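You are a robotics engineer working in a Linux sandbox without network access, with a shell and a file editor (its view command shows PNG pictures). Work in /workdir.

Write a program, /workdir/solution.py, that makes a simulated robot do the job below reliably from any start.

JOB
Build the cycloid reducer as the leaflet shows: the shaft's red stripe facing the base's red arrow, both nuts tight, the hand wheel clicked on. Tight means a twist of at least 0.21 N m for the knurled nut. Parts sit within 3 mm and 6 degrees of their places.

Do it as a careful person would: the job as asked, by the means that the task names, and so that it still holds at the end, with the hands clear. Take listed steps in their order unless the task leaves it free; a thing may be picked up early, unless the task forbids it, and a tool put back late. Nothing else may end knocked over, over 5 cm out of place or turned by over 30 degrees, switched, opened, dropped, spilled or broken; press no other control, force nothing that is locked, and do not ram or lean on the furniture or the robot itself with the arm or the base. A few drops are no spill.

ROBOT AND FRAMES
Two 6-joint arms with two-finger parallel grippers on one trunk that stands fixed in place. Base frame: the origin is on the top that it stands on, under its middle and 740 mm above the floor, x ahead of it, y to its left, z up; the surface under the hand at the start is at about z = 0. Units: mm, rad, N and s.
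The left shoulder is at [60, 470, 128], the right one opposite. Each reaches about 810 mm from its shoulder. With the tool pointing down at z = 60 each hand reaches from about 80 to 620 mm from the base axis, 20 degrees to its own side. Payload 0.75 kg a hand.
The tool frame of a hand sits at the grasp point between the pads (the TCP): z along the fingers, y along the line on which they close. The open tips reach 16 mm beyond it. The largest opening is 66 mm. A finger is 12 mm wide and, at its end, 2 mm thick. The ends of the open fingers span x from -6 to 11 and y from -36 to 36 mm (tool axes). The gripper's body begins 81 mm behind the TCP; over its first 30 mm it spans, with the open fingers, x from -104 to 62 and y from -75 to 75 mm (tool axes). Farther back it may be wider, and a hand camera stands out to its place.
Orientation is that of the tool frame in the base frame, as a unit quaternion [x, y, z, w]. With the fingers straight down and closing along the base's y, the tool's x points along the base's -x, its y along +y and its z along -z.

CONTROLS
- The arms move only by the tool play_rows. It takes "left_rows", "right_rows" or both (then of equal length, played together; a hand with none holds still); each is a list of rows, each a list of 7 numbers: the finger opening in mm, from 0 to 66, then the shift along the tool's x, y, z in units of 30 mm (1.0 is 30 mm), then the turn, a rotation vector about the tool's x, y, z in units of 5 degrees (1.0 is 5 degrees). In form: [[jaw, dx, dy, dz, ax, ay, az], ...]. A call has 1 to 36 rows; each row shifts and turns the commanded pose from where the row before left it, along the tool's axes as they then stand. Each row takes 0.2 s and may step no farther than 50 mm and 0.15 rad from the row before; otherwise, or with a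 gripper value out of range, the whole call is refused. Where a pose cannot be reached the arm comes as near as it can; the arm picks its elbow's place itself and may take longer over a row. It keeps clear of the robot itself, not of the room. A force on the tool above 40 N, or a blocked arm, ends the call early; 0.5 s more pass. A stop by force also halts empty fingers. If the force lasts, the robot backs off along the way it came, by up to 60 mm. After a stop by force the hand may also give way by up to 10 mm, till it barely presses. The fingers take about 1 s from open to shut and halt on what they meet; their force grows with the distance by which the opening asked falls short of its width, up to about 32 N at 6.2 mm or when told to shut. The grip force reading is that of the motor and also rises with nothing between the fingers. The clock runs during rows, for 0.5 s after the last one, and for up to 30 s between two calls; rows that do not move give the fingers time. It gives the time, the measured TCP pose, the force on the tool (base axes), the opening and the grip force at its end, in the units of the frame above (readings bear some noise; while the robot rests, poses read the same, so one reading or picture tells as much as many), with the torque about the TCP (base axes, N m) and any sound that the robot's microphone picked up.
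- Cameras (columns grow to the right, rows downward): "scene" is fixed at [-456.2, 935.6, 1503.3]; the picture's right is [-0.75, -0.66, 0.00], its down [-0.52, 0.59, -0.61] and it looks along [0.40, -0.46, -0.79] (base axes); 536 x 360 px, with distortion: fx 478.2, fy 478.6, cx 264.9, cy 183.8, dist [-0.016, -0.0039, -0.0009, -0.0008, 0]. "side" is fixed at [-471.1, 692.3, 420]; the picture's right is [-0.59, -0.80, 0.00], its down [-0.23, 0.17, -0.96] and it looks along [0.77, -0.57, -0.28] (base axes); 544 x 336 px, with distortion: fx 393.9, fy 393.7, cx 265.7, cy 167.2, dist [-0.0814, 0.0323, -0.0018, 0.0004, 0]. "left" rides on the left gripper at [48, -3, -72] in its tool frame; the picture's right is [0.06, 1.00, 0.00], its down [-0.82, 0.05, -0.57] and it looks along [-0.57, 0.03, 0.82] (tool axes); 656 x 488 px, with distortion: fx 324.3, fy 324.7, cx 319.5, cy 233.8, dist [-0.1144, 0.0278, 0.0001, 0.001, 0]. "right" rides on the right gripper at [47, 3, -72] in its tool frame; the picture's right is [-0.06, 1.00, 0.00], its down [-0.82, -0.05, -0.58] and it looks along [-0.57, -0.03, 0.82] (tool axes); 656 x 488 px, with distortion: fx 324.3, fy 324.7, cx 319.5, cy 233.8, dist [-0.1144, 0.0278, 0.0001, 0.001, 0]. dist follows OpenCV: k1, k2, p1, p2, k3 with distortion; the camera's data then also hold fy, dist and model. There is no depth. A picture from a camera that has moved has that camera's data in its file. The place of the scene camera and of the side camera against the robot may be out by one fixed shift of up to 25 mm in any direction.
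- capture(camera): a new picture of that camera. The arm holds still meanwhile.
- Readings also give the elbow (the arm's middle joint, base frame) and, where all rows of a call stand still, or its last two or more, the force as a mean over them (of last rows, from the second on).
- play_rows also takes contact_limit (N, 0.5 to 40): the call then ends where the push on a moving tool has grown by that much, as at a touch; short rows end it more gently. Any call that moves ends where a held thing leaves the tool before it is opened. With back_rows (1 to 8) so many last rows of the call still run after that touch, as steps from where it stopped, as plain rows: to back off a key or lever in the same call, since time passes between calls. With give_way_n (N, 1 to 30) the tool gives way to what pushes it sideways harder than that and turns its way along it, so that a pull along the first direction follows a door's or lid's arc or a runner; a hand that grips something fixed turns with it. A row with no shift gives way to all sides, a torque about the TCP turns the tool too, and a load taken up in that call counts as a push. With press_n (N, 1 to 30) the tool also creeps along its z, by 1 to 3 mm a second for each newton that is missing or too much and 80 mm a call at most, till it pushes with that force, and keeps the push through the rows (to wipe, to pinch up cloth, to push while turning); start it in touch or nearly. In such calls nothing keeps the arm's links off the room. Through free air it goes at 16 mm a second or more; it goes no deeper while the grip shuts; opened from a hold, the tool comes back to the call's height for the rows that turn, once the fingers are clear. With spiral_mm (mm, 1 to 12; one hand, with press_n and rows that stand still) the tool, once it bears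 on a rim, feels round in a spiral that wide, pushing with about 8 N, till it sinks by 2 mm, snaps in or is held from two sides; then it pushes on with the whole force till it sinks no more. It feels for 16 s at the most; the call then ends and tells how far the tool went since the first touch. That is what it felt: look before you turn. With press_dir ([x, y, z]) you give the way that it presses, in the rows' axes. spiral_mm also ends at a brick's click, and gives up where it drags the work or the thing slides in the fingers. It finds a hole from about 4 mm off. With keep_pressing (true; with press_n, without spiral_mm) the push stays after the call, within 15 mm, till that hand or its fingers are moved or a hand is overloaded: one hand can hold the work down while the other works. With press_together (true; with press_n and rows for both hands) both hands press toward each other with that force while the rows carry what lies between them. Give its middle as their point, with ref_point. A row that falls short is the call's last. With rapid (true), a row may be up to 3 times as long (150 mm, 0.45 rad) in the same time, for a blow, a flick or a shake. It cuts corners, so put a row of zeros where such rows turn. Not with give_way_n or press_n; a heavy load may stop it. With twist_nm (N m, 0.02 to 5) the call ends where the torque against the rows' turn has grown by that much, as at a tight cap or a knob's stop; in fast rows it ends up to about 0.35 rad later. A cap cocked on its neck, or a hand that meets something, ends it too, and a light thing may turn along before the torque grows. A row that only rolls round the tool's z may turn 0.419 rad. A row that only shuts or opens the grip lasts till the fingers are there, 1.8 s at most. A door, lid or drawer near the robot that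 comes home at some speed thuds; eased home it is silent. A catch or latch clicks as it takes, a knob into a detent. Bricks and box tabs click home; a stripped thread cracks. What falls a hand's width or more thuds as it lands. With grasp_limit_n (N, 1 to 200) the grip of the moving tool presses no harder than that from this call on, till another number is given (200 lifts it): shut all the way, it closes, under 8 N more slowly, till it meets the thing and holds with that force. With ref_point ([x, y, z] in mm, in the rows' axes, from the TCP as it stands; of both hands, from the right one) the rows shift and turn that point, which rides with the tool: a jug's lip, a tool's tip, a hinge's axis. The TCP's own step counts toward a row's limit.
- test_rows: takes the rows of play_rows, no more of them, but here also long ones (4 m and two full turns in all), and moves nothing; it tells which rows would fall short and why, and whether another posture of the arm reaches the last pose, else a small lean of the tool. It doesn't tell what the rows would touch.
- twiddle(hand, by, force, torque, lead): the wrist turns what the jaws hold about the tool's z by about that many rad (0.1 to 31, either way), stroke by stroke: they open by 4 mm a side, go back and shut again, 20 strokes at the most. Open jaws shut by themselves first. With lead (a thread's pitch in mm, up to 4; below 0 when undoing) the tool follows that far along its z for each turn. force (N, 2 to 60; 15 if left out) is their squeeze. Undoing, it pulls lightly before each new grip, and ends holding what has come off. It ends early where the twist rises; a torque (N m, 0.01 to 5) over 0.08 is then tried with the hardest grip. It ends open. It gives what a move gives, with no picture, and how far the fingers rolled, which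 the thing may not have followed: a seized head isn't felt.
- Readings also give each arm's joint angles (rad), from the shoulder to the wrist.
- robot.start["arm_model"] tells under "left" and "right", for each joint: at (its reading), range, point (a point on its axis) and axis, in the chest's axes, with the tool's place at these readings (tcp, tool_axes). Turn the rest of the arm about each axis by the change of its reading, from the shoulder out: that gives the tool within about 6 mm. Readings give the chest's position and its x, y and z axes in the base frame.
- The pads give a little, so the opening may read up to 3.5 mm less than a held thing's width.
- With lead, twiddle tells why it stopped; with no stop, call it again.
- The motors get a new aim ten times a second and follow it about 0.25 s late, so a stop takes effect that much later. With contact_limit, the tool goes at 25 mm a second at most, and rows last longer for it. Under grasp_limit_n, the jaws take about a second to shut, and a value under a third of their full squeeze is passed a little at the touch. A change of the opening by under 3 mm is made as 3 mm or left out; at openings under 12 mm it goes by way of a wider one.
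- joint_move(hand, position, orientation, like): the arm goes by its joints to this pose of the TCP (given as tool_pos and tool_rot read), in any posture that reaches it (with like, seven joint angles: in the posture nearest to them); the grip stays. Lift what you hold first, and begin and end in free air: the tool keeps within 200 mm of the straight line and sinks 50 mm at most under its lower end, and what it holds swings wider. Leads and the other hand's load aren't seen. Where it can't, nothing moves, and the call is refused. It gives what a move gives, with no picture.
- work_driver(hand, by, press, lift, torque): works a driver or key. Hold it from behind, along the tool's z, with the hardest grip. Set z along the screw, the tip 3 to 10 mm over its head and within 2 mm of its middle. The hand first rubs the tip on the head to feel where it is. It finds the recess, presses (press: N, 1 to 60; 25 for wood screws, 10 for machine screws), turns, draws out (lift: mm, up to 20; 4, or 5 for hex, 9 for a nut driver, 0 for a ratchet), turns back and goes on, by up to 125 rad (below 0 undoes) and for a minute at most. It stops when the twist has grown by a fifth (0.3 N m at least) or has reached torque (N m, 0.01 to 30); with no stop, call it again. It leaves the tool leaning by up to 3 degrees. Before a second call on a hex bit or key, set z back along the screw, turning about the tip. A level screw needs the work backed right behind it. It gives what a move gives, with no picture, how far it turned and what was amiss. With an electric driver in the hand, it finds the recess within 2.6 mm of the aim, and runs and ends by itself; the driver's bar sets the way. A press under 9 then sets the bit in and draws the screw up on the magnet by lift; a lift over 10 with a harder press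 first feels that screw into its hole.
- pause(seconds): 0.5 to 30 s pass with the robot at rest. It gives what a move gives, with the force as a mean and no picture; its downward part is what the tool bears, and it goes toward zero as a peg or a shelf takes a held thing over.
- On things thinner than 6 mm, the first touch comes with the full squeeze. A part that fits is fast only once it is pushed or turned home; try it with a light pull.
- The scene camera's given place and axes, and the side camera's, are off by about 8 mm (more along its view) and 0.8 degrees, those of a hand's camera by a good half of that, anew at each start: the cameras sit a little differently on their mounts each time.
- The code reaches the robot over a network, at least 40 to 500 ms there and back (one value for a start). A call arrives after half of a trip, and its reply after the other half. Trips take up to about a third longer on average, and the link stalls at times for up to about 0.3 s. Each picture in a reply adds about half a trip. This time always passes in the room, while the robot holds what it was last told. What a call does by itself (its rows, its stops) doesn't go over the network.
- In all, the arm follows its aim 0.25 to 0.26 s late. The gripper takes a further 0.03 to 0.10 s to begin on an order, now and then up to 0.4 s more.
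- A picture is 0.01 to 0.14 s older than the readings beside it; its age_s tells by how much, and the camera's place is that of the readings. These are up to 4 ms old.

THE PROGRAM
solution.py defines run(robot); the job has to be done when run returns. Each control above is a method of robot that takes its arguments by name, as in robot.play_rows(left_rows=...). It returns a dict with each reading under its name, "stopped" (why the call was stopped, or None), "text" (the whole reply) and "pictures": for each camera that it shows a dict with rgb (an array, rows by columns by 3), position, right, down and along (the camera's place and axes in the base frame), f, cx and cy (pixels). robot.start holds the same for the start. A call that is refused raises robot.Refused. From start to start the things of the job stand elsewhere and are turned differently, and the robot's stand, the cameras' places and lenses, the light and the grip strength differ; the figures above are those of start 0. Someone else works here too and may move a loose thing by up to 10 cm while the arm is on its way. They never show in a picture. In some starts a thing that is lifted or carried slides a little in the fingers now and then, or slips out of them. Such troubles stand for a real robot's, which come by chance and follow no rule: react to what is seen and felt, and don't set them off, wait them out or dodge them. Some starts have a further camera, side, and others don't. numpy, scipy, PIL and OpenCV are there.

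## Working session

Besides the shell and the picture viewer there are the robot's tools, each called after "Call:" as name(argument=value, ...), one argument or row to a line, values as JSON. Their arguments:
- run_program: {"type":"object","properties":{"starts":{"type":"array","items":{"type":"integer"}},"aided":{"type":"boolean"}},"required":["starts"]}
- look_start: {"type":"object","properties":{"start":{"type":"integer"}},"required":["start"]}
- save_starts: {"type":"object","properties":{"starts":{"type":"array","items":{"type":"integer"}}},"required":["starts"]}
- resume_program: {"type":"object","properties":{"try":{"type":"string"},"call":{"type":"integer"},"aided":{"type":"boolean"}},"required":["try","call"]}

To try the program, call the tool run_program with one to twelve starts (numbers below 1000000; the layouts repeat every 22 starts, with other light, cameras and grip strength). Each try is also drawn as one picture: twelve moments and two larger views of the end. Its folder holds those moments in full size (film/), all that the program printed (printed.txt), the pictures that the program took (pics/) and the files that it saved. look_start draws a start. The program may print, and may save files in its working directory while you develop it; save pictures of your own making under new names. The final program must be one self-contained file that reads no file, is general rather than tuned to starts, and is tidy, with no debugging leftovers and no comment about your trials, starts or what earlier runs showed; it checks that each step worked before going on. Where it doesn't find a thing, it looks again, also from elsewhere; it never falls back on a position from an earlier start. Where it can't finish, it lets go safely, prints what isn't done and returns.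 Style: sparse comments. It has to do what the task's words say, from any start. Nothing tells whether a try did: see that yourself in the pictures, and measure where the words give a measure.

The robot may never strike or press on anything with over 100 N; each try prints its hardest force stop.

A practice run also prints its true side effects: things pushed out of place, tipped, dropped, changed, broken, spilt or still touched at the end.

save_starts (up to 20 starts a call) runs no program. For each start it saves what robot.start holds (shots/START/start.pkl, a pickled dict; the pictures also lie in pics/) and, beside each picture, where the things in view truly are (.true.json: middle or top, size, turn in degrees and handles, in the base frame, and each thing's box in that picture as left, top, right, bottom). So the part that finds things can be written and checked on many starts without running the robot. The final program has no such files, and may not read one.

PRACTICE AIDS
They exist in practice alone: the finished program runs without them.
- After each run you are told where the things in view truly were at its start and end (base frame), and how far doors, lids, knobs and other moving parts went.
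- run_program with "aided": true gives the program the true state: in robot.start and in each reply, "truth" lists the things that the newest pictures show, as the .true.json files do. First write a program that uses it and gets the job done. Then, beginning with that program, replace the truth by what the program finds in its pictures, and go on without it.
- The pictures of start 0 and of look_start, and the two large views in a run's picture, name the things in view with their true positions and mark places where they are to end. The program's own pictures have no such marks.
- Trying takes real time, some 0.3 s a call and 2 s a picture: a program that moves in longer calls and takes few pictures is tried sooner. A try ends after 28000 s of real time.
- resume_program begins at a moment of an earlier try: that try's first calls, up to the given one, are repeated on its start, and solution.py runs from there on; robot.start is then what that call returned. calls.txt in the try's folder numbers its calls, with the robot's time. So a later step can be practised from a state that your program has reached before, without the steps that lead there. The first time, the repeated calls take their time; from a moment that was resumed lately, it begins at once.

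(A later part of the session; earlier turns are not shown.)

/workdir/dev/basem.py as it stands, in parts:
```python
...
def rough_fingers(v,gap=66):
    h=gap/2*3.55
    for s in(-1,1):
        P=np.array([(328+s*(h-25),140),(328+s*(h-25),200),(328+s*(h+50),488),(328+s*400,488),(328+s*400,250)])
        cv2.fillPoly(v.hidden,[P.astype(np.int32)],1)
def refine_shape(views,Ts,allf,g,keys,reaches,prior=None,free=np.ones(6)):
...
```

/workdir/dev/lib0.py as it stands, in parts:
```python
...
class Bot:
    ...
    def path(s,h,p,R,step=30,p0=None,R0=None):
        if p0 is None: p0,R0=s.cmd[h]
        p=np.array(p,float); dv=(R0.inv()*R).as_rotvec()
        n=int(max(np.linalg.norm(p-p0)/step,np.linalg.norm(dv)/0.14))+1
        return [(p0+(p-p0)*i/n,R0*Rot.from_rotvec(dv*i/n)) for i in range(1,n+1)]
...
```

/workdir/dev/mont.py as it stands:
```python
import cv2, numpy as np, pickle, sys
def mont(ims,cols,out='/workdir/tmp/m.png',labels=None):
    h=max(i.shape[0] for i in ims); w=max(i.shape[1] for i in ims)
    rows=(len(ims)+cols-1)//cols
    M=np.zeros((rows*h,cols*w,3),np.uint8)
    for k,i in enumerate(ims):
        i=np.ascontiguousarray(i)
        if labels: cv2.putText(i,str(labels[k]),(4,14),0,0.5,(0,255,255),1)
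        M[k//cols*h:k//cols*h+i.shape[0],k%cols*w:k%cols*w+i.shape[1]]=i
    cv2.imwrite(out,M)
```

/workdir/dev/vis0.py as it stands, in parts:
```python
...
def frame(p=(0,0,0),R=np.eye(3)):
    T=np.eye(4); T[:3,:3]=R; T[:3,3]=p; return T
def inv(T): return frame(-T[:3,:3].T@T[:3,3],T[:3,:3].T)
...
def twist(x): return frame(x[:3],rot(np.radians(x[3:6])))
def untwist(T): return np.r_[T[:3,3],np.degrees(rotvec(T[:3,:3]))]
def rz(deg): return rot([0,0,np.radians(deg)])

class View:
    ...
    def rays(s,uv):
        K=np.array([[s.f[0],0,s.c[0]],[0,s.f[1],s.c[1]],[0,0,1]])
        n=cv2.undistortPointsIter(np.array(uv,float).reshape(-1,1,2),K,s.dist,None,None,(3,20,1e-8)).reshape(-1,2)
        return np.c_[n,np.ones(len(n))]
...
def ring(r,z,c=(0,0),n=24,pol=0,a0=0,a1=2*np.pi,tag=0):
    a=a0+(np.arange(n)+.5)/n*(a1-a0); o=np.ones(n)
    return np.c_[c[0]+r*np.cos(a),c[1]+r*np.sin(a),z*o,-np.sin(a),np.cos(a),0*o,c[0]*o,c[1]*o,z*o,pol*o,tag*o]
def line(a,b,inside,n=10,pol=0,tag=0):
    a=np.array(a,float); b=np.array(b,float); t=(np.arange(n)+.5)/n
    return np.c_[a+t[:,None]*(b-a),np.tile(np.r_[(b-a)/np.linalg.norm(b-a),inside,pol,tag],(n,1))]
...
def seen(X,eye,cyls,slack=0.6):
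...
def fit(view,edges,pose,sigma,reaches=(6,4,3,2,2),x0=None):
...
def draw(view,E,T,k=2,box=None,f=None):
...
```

```bash
cd /workdir; cat > tmp/d.py <<'EOF'
import sys; sys.path.insert(0,'dev')
from basem import *
from mont import *
np.set_printoptions(precision=2,suppress=True,linewidth=200)
d=pickle.load(open('runs/006_start8/log.pkl','rb'))
S={l['tag']:l for l in d['log'] if l['kind']=='shot'}
def near(r,z,eye,c,n,tag):
    a=np.arctan2(eye[1]-c[1],eye[0]-c[0]); b=np.arccos(min(0.95,r/np.hypot(*(eye[:2]-c))))
    return ring(r,z,c,n,0,a-b,a+b,tag)
def fl(r,z0,z1,eye,c,tag):
    a=np.arctan2(eye[1]-c[1],eye[0]-c[0]); b=np.arccos(min(0.95,r/np.hypot(*(eye[:2]-c))))
    return np.vstack([line([c[0]+r*np.cos(t),c[1]+r*np.sin(t),z0],[c[0]+r*np.cos(t),c[1]+r*np.sin(t),z1],[c[0],c[1],(z0+z1)/2],8,0,tag) for t in (a+b,a-b)])
def mk(spec):
    def allf(eye,g):
        E=[];C=[]; val=lambda k:g[k] if isinstance(k,str) else k
        for i,s in enumerate(spec):
            c=np.array([val(k) for k in s[4:6]]) if len(s)>4 else np.zeros(2)
            if s[0]=='c':
                r,z0,z1=map(val,s[1:4]); C.append((*c,r,z0,z1))
                E+=[ring(r,z1,c,40,0,tag=i*3),fl(r,z0,z1,eye,c,i*3+1),near(r,z0,eye,c,16,i*3+2)]
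            else: E.append(ring(val(s[1]),val(s[2]),c,32,0,tag=i*3))
        E=np.vstack(E); return E,seen(E[:,:3],eye,C,0.2)
    return allf
P={'roller':([('c',7,'z0','z1'),('h','h','zh')],dict(z0=.5,z1=17,h=4.4,zh=17),(233,-156),9),
'bearing':([('c',15,'z0','z1'),('h','h','zh'),('h','b1',18),('h','b2',18)],dict(z0=1,z1=17,h=6.2,zh=17,b1=8.5,b2=13),(346,49),9),
'bush':([('c',14,'z0','z1'),('h','h','zh')],dict(z0=.5,z1=23.5,h=10.4,zh=23),(129,259),12),
'tube':([('c',9,'z0','z1'),('h','h','zh')],dict(z0=.5,z1=47.5,h=4.5,zh=47),(190,166),24),
'guide':([('c','r0','z0','za'),('c',14,'za','z1'),('h','h','zh')],dict(r0=9,z0=1,za=10,z1=21.5,h=6.4,zh=21),(397,278),11),
'nut1':([('c',13,'z0','z1'),('h','h','zh')],dict(z0=1,z1=11,h=4,zh=11),(356,-194),6),
'shaft':([('c',19,'za','zb'),('c','rc','zb','zc','ex','ey'),('c','r','zc','z1')],dict(za=14,zb=16,rc=10,zc=40,ex=2.8,ey=-1,r=6,z1=87),(360,118),44)}
init={'roller low':(302,165),'roller side':(316,171),'bearing low':(315,163),'bearing side':(284,156),'bush low':(321,172),'bush side':(321,119),'tube low':(334,164),'tube side':(322,149),'guide low':(329,160),'guide side':(290,151),'nut1 low':(290,181),'nut1 side':(308,172),'shaft low':(315,142),'shaft side':(302,138)}
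ims=[]
for n,(spec,g,xy,zc) in P.items():
    allf=mk(spec); views=[];Ts=[]
    for t in('low','side'):
        v=View(S[n+' '+t]['pic']); rough_fingers(v); ray=v.T[:3,:3]@v.rays([init[n+' '+t]])[0]
        p=v.T[:3,3]+ray*(zc-v.T[2,3])/ray[2]; T0=inv(v.T)@frame([p[0],p[1],0]); best=None
        for dz in(-10,-5,0,5,10):
            T1=T0.copy(); T1[:3,3]+=v.rays([init[n+' '+t]])[0]*dz
            f=fit(v,lambda e:(lambda E,m:E[m])(*allf(e,g)),lambda x:T1@twist(np.r_[x,0]),[10,10,10,2,2],(10,8,6,4,3,2))
            if best is None or f['score']>best['score']: best=f
        views.append(v);Ts.append(best['T'])
    print(n,end=' '); refine_shape(views,Ts,allf,g,[k for k in g if k!='z1'],(4,4,3,3,2,2,2),free=np.array([1,1,1,1,1,0]))
    for v,T in zip(views,Ts):
        E,m=allf(inv(T)[:3,3],g); ims.append(draw(v,E[m],T,2.4,150))
v=View(S['disc low']['pic']); rough_fingers(v)
def cyc(g,n=140):
    t=(np.arange(n)+.5)/n*2*np.pi; N=8
    x=50*np.cos(t)+g['e']*np.cos(N*t); y=50*np.sin(t)+g['e']*np.sin(N*t)
    dx=-50*np.sin(t)-N*g['e']*np.sin(N*t); dy=50*np.cos(t)+N*g['e']*np.cos(N*t); L=np.hypot(dx,dy); dx/=L; dy/=L
    P=np.c_[x-g['rr']*dy,y+g['rr']*dx,np.full(n,g['zd'])]
    return np.c_[P,dx,dy,0*t,P+np.c_[-dy,dx,0*t],0*t,0*t+9]
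def disc(eye,g):
    E=np.vstack([cyc(g),ring(g['rh'],23.5,n=40,tag=1),ring(g['h'],g['zh'],n=40,tag=2),near(g['rh'],g['zd'],eye,np.zeros(2),16,3)])
    return E,seen(E[:,:3],eye,[(0,0,g['rh'],g['zd'],23.5)])
g=dict(e=3,rr=7.5,zd=11.5,rh=18,h=14.3,zh=23); views=[];Ts=[]
for t,uv in(('low',(334,163)),('side',(291,166))):
    v=View(S['disc '+t]['pic']); rough_fingers(v); ray=v.T[:3,:3]@v.rays([uv])[0]; p=v.T[:3,3]+ray*(24-v.T[2,3])/ray[2]; best=None
    for a in range(0,51,6):
        T0=inv(v.T)@frame([p[0],p[1],0],rz(a))
        f=fit(v,lambda e:(lambda E,m:E[m])(*disc(e,g)),lambda x:T0@twist(x),[10,10,10,2,2,10],(14,10,8,6,4,3,2))
        if best is None or f['score']>best['score']: best=f
    views.append(v);Ts.append(best['T'])
refine_shape(views,Ts,disc,g,[k for k in g],(4,4,3,3,2,2,2)); print(untwist(views[0].T@Ts[0]))
for v,T in zip(views,Ts):
    E,m=disc(inv(T)[:3,3],g); ims.append(draw(v,E[m],T,1.44,250))
mont(ims,6)
EOF
python3 tmp/d.py
```

```text
roller {'z0': -0.3, 'z1': 17.0, 'h': 4.13, 'zh': 16.85} {0: 1.0, 1: 0.75, 2: 0.97, 3: 0.89}
bearing {'z0': 0.06, 'z1': 17.0, 'h': 6.12, 'zh': 17.44, 'b1': 8.78, 'b2': 12.63} {0: 0.68, 1: 0.69, 2: 0.44, 3: 0.83, 6: 0.84, 9: 0.81}
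bush {'z0': 0.44, 'z1': 23.5, 'h': 10.4, 'zh': 22.68} {0: 0.85, 1: 0.81, 2: 1.0, 3: 0.92}
tube {'z0': 0.37, 'z1': 47.5, 'h': 4.33, 'zh': 46.91} {0: 0.57, 1: 0.53, 2: 1.0, 3: 0.66}
guide {'r0': 9.22, 'z0': 1.15, 'za': 9.88, 'z1': 21.5, 'h': 6.29, 'zh': 20.72} {0: 0.24, 2: 1.0, 3: 0.69, 4: 0.88, 5: 0.94, 6: 1.0}
nut1 {'z0': 1.62, 'z1': 11.0, 'h': 3.73, 'zh': 11.19} {0: 0.94, 1: 0.75, 2: 0.94, 3: 0.8}
shaft {'za': 19.57, 'zb': 19.22, 'rc': 9.54, 'zc': 40.85, 'ex': 2.16, 'ey': -0.86, 'r': 5.99, 'z1': 87.0} {0: 0.97, 1: 1.0, 2: 1.0, 3: 0.73, 4: 0.62, 5: 0.19, 6: 0.94, 7: 0.5, 8: 0.44}
{'e': 2.92, 'rr': 7.62, 'zd': 12.89, 'rh': 17.92, 'h': 14.05, 'zh': 26.59} {1: 0.28, 2: 0.99, 3: 0.38, 9: 0.98}
[238.69 369.99  -2.61   0.3   -4.19  44.9 ]
```

View /workdir/tmp/m.png

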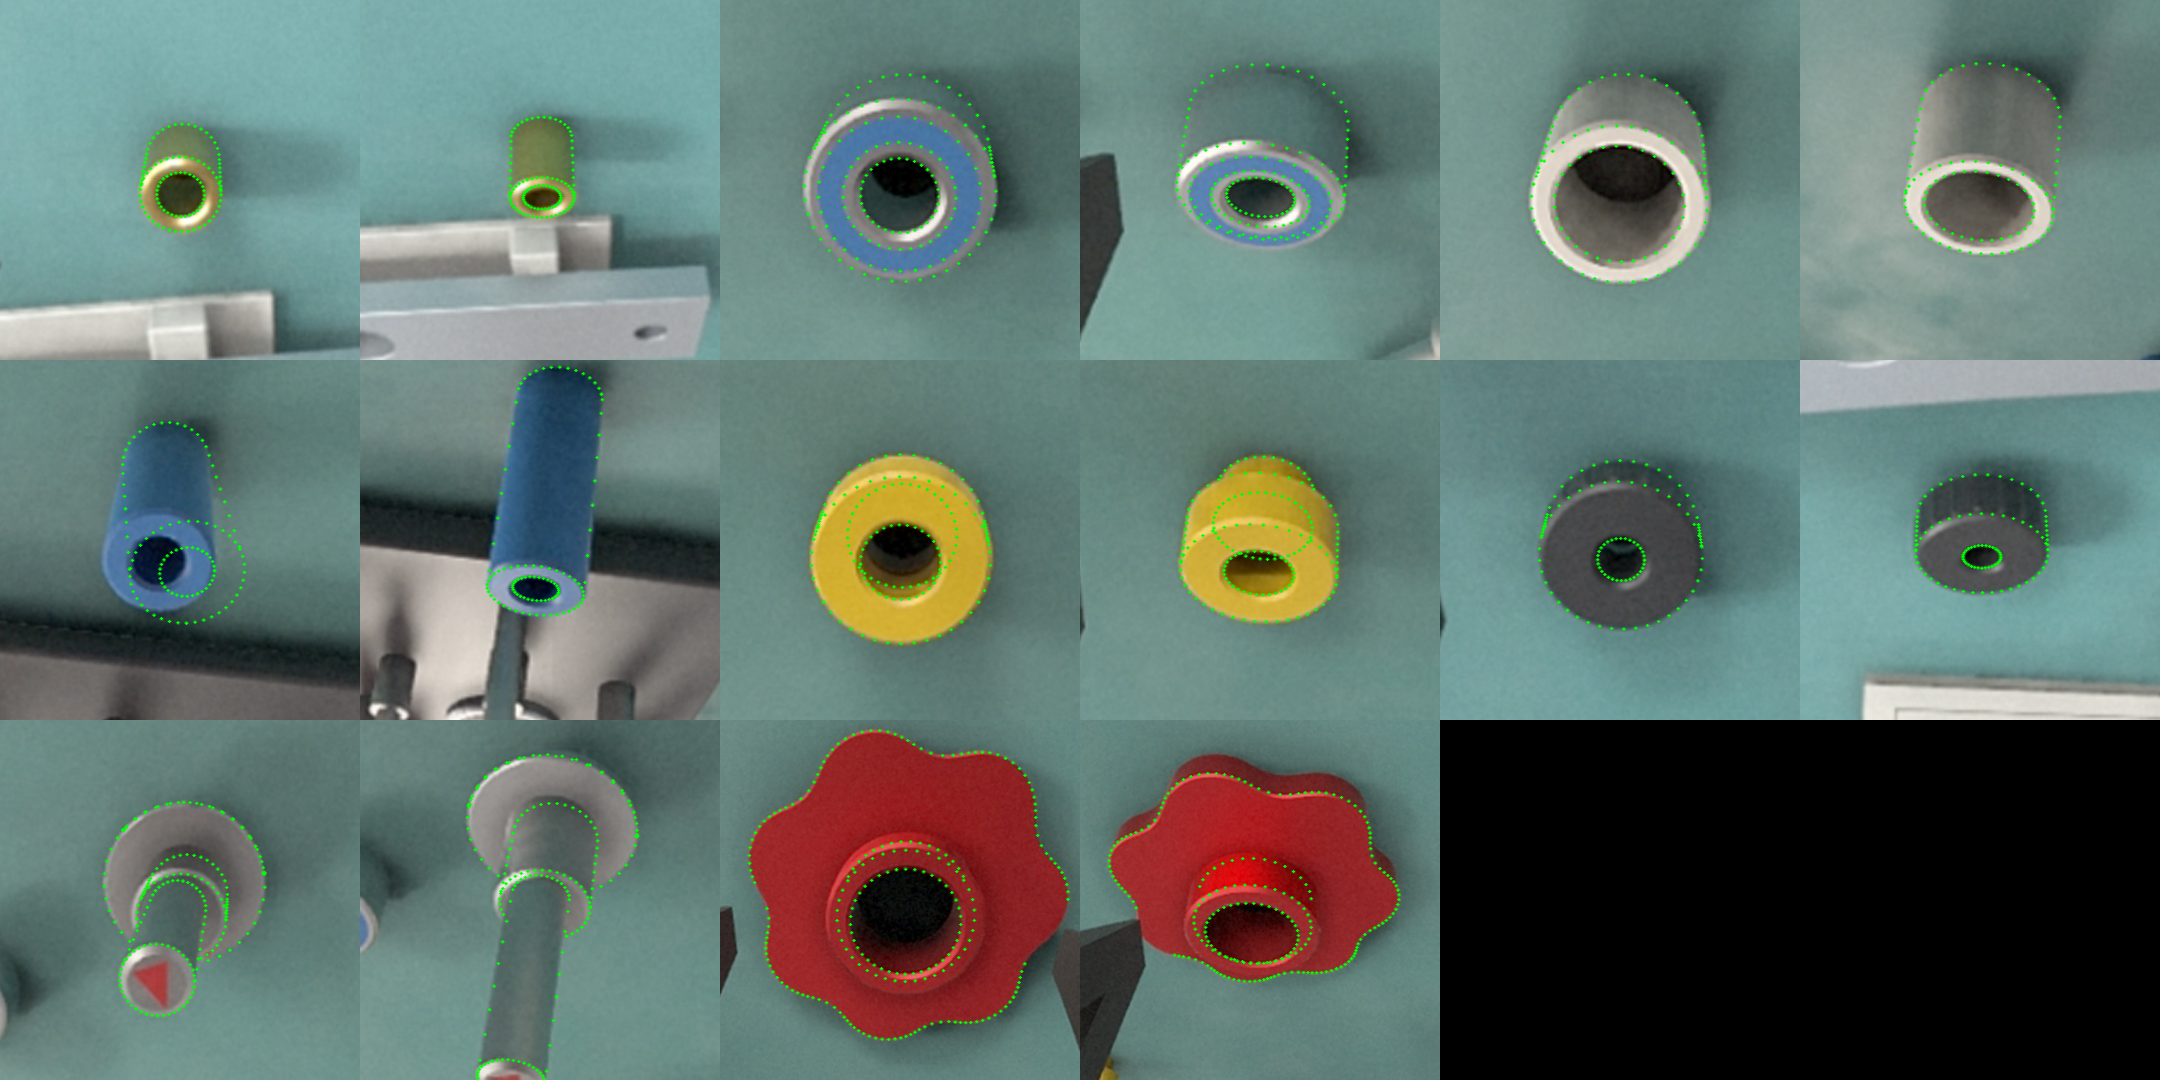

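```bash
cd /workdir; ls; ls dev tmp runs; cat dev/lib0.py; cat dev/vis0.py
```

```text
dev
pics
runs
shots
solution.py
start0
tmp
dev:
__pycache__
basem.py
lib0.py
mont.py
vis0.py

runs:
003_start8
004_start8
005_start8
006_start8
007_start12
007_start19
007_start2

tmp:
a.py
b.py
basefits.pkl
basefits2.pkl
c.py
d.py
m.png
mounts.pkl
sets.pkl
import numpy as np, os, pickle
from scipy.spatial.transform import Rotation as Rot

def down(yaw=0., tilt=0.):
    return Rot.from_euler('z',yaw,degrees=True)*Rot.from_euler('y',-tilt,degrees=True)*Rot.from_quat([0,1,0,0])

class Kin:
    J=[0,1,3,4,5,6]
    def __init__(s,start,hand):
        m=start['arm_model'][hand]
        s.o=np.array(start['chest position'])
        s.o=np.array([0,0,128.])
        s.at=np.array(m['at'])[s.J]
        s.ax=np.array(m['axis'])[s.J]; s.ax/=np.linalg.norm(s.ax,axis=1)[:,None]
        s.pt=np.array(m['point'])[s.J]+s.o
        s.rng=np.array(m['range'])[s.J]
        s.p0=np.array(m['tcp'])+s.o
        s.R0=Rot.from_matrix(np.array(m['tool_axes']).T).as_matrix()
    def fk(s,q,jac=False):
        R=np.eye(3); t=np.zeros(3); A=[];P=[]
        for i in range(6):
            A.append(R@s.ax[i]);P.append(R@s.pt[i]+t)
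            Ri=Rot.from_rotvec(s.ax[i]*(q[i]-s.at[i])).as_matrix()
            t=t+R@(s.pt[i]-Ri@s.pt[i]); R=R@Ri
        p=R@s.p0+t; R=R@s.R0
        if not jac: return p,R
        A=np.array(A);P=np.array(P)
        return p,R,np.vstack([np.cross(A,p-P).T,A.T]),A,P
    def ik(s,p,R,q):
        q=np.array(q,float)
        for _ in range(50):
            p1,R1,J,_,_=s.fk(q,True)
            e=np.r_[p-p1,Rot.from_matrix(R@R1.T).as_rotvec()]
            W=np.r_[1,1,1,200,200,200]
            d=np.linalg.solve((J*W[:,None]).T@(J*W[:,None])+1*np.eye(6),(J*W[:,None]).T@(e*W))
            q+=d*min(1,0.4/max(1e-9,abs(d).max()))
            if abs(d).max()<1e-6: break
        return q

class Bot:
    def __init__(s,robot):
        s.robot=robot; s.r=robot.start; s.log=[]
        s.cmd={h:s.meas(h) for h in('left','right')}
        s.jaw={h:min(66,s.r[h+'_finger_gap']) for h in('left','right')}
        s.n=0; s.verbose=True
    def meas(s,h):
        return np.array(s.r[h+'_tool_pos']),Rot.from_quat(s.r[h+'_tool_rot'])
    def q(s,h): return np.array(s.r[h+'_joint angles'])[Kin.J]
    def rows(s,h,poses,jaw=None):
        p0,R0=s.cmd[h]; rows=[]
        if jaw is not None: s.jaw[h]=jaw
        for p,R in poses:
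            rows.append([float(x) for x in [s.jaw[h],*(R0.inv().apply(p-p0)/30),*(np.degrees((R0.inv()*R).as_rotvec())/5)]])
            p0,R0=p,R
        s.cmd[h]=(p0,R0)
        return rows
    def play(s,h,poses,jaw=None,tag='',**kw):
        rows=s.rows(h,poses,jaw)
        for i in range(0,len(rows),36):
            r=s.r=s.robot.play_rows(**{h+'_rows':rows[i:i+36]},**kw)
        p,R=s.cmd[h]; p1,R1=s.meas(h)
        if s.verbose: print(tag,h,'t',r['time_s'],'cmd',p.round(1),'err',(p1-p).round(1),np.degrees((R1*R.inv()).as_rotvec()).round(2),'F',r[h+'_force'],'gap',r[h+'_finger_gap'],r['stopped'] or '')
        s.log.append(dict(kind='move',hand=h,tag=tag,cmd=(p.copy(),R.as_matrix()),r={k:v for k,v in r.items() if k not in('pictures',)}))
        return r
    def path(s,h,p,R,step=30,p0=None,R0=None):
        if p0 is None: p0,R0=s.cmd[h]
        p=np.array(p,float); dv=(R0.inv()*R).as_rotvec()
        n=int(max(np.linalg.norm(p-p0)/step,np.linalg.norm(dv)/0.14))+1
        return [(p0+(p-p0)*i/n,R0*Rot.from_rotvec(dv*i/n)) for i in range(1,n+1)]
    def go(s,h,p,R=None,jaw=None,rest=2,step=30,tag='',**kw):
        if R is None: R=s.cmd[h][1]
        P=s.path(h,p,R,step)
        return s.play(h,P+[P[-1]]*rest,jaw,tag,**kw)
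    def shot(s,h,tag=''):
        r=s.robot.capture(camera=h)
        s.log.append(dict(kind='shot',hand=h,tag=tag,pic=r['pictures'][h],truth=r.get('truth'),r={k:v for k,v in s.r.items() if k not in('pictures',)}))
        return r['pictures'][h]
    def save(s):
        pickle.dump(dict(start=s.robot.start,log=s.log),open('log.pkl','wb'))

import cv2
def Kmat(pic): return np.array([[pic['f'],0,pic['cx']],[0,pic.get('fy',pic['f']),pic['cy']],[0,0,1.]])
def camR(pic):
    M=np.array([pic['right'],pic['down'],pic['along']]).T
    u,_,v=np.linalg.svd(M); return u@v
def rays(pic,uv):
    n=cv2.undistortPointsIter(np.array(uv,float).reshape(-1,1,2),Kmat(pic),np.array(pic.get('dist',np.zeros(5))),None,None,(3,30,1e-9)).reshape(-1,2)
    return np.c_[n,np.ones(len(n))]
def backp(pic,uv,z=0):
    d=rays(pic,uv)@camR(pic).T; o=np.array(pic['position'])
    return o+d*((z-o[2])/d[:,2])[:,None]
def projc(pic,X):
    X=np.atleast_2d(X); x=X[:,0]/X[:,2]; y=X[:,1]/X[:,2]; k1,k2,p1,p2,k3=pic['dist']
    r2=x*x+y*y; g=1+r2*(k1+r2*(k2+r2*k3))
    return np.c_[pic['f']*(x*g+2*p1*x*y+p2*(r2+2*x*x))+pic['cx'],pic['fy']*(y*g+p1*(r2+2*y*y)+2*p2*x*y)+pic['cy']]
def proj(pic,P): return projc(pic,(np.atleast_2d(P)-pic['position'])@camR(pic))
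import numpy as np, cv2
from scipy.spatial.transform import Rotation as Rot
from lib0 import camR

def rot(v): return cv2.Rodrigues(np.asarray(v,float))[0]
def rotvec(R): return Rot.from_matrix(R).as_rotvec()
def frame(p=(0,0,0),R=np.eye(3)):
    T=np.eye(4); T[:3,:3]=R; T[:3,3]=p; return T
def inv(T): return frame(-T[:3,:3].T@T[:3,3],T[:3,:3].T)
def apply(T,X): return np.asarray(X,float)@T[:3,:3].T+T[:3,3]
def twist(x): return frame(x[:3],rot(np.radians(x[3:6])))
def untwist(T): return np.r_[T[:3,3],np.degrees(rotvec(T[:3,:3]))]
def rz(deg): return rot([0,0,np.radians(deg)])

class View:
    def __init__(s,pic):
        s.rgb=pic['rgb']; s.h,s.w=s.rgb.shape[:2]
        s.f=np.array([pic['f'],pic['fy']]); s.c=np.array([pic['cx'],pic['cy']]); s.dist=np.array(pic['dist'],float)
        s.T=frame(pic['position'],camR(pic))
        g=np.sqrt(s.rgb.astype(np.float32)+4)
        s.img=cv2.GaussianBlur(g,(0,0),0.7)
        s.hidden=np.zeros((s.h,s.w),np.uint8)
    def project(s,X):
        z=np.maximum(X[:,2],1); x=X[:,0]/z; y=X[:,1]/z; k1,k2,p1,p2,k3=s.dist
        r2=np.minimum(x*x+y*y,2.5); g=1+r2*(k1+r2*(k2+r2*k3))
        return np.c_[x*g+2*p1*x*y+p2*(r2+2*x*x),y*g+p1*(r2+2*y*y)+2*p2*x*y]*s.f+s.c
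    def rays(s,uv):
        K=np.array([[s.f[0],0,s.c[0]],[0,s.f[1],s.c[1]],[0,0,1]])
        n=cv2.undistortPointsIter(np.array(uv,float).reshape(-1,1,2),K,s.dist,None,None,(3,20,1e-8)).reshape(-1,2)
        return np.c_[n,np.ones(len(n))]
    def free(s,uv,margin=3):
        ok=(uv[:,0]>margin)&(uv[:,1]>margin)&(uv[:,0]<s.w-1-margin)&(uv[:,1]<s.h-1-margin)
        i=np.clip(np.round(uv),0,[s.w-1,s.h-1]).astype(int)
        return ok&(s.hidden[i[:,1],i[:,0]]==0)

# edges: rows of point(3), tangent(3), inside(3), polarity, id
def ring(r,z,c=(0,0),n=24,pol=0,a0=0,a1=2*np.pi,tag=0):
    a=a0+(np.arange(n)+.5)/n*(a1-a0); o=np.ones(n)
    return np.c_[c[0]+r*np.cos(a),c[1]+r*np.sin(a),z*o,-np.sin(a),np.cos(a),0*o,c[0]*o,c[1]*o,z*o,pol*o,tag*o]
def line(a,b,inside,n=10,pol=0,tag=0):
    a=np.array(a,float); b=np.array(b,float); t=(np.arange(n)+.5)/n
    return np.c_[a+t[:,None]*(b-a),np.tile(np.r_[(b-a)/np.linalg.norm(b-a),inside,pol,tag],(n,1))]
def flanks(r,z0,z1,eye,c=(0,0),n=5,tag=0):
    d=eye[:2]-c; L=np.hypot(*d)
    if L<1.5*r: return np.zeros((0,11))
    a=np.arctan2(d[1],d[0]); b=np.arccos(r/L)
    return np.vstack([line([c[0]+r*np.cos(t),c[1]+r*np.sin(t),z0],[c[0]+r*np.cos(t),c[1]+r*np.sin(t),z1],[c[0],c[1],(z0+z1)/2],n,0,tag) for t in (a+b,a-b)])
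def foot(r,z,eye,c=(0,0),n=12,tag=0):
    d=eye[:2]-c; L=np.hypot(*d)
    if L<1.5*r: return np.zeros((0,11))
    a=np.arctan2(d[1],d[0]); b=np.arccos(r/L)
    return ring(r,z,c,n,0,a-b,a+b,tag)
def seen(X,eye,cyls,slack=0.6):
    C=np.array(cyls,float); D=eye-X
    t0=np.clip((C[None,:,3]-X[:,2:3])/D[:,2:3],0,1); t1=np.clip((C[None,:,4]-X[:,2:3])/D[:,2:3],0,1)
    rel=C[None,:,:2]-X[:,None,:2]
    t=np.clip((rel*D[:,None,:2]).sum(2)/np.maximum((D[:,:2]**2).sum(1),1e-9)[:,None],t0,t1)
    gap=np.linalg.norm(rel-t[:,:,None]*D[:,None,:2],axis=2)
    own=np.linalg.norm(rel,axis=2)<C[None,:,2]+0.1
    own&=X[:,2:3]>C[None,:,3]-0.1
    return ~((t1*D[:,2:3]>0.3)&(t1>t0)&(gap<C[None,:,2]+slack)&~own).any(1)

def match(view,E,T,reach):
    X=apply(T,E[:,:3]); uv=view.project(X)
    t=view.project(apply(T,E[:,:3]+0.2*E[:,3:6]))-uv; t/=np.maximum(np.linalg.norm(t,axis=1),1e-9)[:,None]
    n=np.c_[t[:,1],-t[:,0]]
    n*=np.where(((uv-view.project(apply(T,E[:,6:9])))*n).sum(1)<0,-1,1)[:,None]
    ok=view.free(uv)&(X[:,2]>20)
    idx=np.flatnonzero(ok)
    if len(idx)==0: return idx,uv[ok],n[ok],np.zeros(0)
    E,uv,n,t=E[ok],uv[ok],n[ok],t[ok]
    s=np.arange(-reach-1.5,reach+1.51,0.5)
    prof=0
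    for k in (-1,0,1):
        P=(uv[:,None]+s[None,:,None]*n[:,None]+k*t[:,None]).astype(np.float32)
        prof=prof+cv2.remap(view.img,P[...,0],P[...,1],cv2.INTER_LINEAR,borderMode=cv2.BORDER_REPLICATE)/3
    g=prof[:,2:]-prof[:,:-2]; s=s[1:-1]
    lum=g.mean(2); col=np.linalg.norm(g-lum[...,None],axis=2)
    pol=E[:,9:10]
    m=np.where(pol==0,np.sqrt(lum**2+2*col**2),np.maximum(-lum*pol,0))
    peak=(m[:,1:-1]>=m[:,:-2])&(m[:,1:-1]>m[:,2:])
    sc=np.where(peak,m[:,1:-1],0)*np.exp(-0.5*(s[1:-1]/(0.7*reach))**2)
    j=sc.argmax(1)+1; i=np.arange(len(j))
    a,b,c=m[i,j-1],m[i,j],m[i,j+1]
    off=s[j]+0.25*(a-c)/np.minimum(a-2*b+c,-1e-6)
    w=np.where(sc.max(1)>0,np.clip((b-0.08)/0.3,0,1),0)
    off=np.where(w>0,off,0)
    return idx,uv+off[:,None]*n,n,w

def fit(view,edges,pose,sigma,reaches=(6,4,3,2,2),x0=None):
    sigma=np.array(sigma,float); x=np.zeros(len(sigma)) if x0 is None else np.array(x0,float)
    for reach in reaches:
        T=pose(x); E=edges(inv(T)[:3,3])
        idx,uv,n,w=match(view,E,T,reach)
        if len(idx)<6: return None
        X=E[idx,:3]
        res=lambda y:((view.project(apply(pose(y),X))-uv)*n).sum(1)
        r=res(x); J=np.array([(res(x+0.01*e)-r)/0.01 for e in np.eye(len(x))]).T
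        d=np.zeros(len(x))
        for it in range(6):
            c=max(0.6,reach*0.5*0.8**it)
            W=w/(1+((r+J@d)/c)**2)**2
            H=(J.T*W)@J
            d=-np.linalg.solve(H+np.diag(1/sigma**2),(J.T*W)@r+x/sigma**2)
        x=x+d; r=r+J@d
    good=(w>0.3)&(abs(r)<0.8)
    return dict(x=x,T=pose(x),H=H,score=good.mean(),n=len(idx),E=E[idx],uv=uv,nrm=n,w=W,r=r,idx=idx)

def draw(view,E,T,k=2,box=None,f=None):
    im=cv2.resize((255*(view.rgb[:,:,::-1]/255.)**0.7).astype(np.uint8),None,fx=k,fy=k,interpolation=cv2.INTER_CUBIC)
    uv=view.project(apply(T,E[:,:3])); ok=view.free(uv)
    for i,p in enumerate(uv):
        if ok[i]:
            col=(0,255,0) if f is None or (f['w'][i]>0.2) else (0,0,255)
            cv2.circle(im,tuple(np.round(((p+.5)*k-.5)*8).astype(int)),8,col,-1,cv2.LINE_AA,3)
    if box is not None:
        c=np.clip(uv[ok].mean(0),box/2,[view.w-box/2,view.h-box/2]); x0,y0=((c-box/2)*k).astype(int)
        im=im[y0:y0+int(box*k),x0:x0+int(box*k)]
    return im
```

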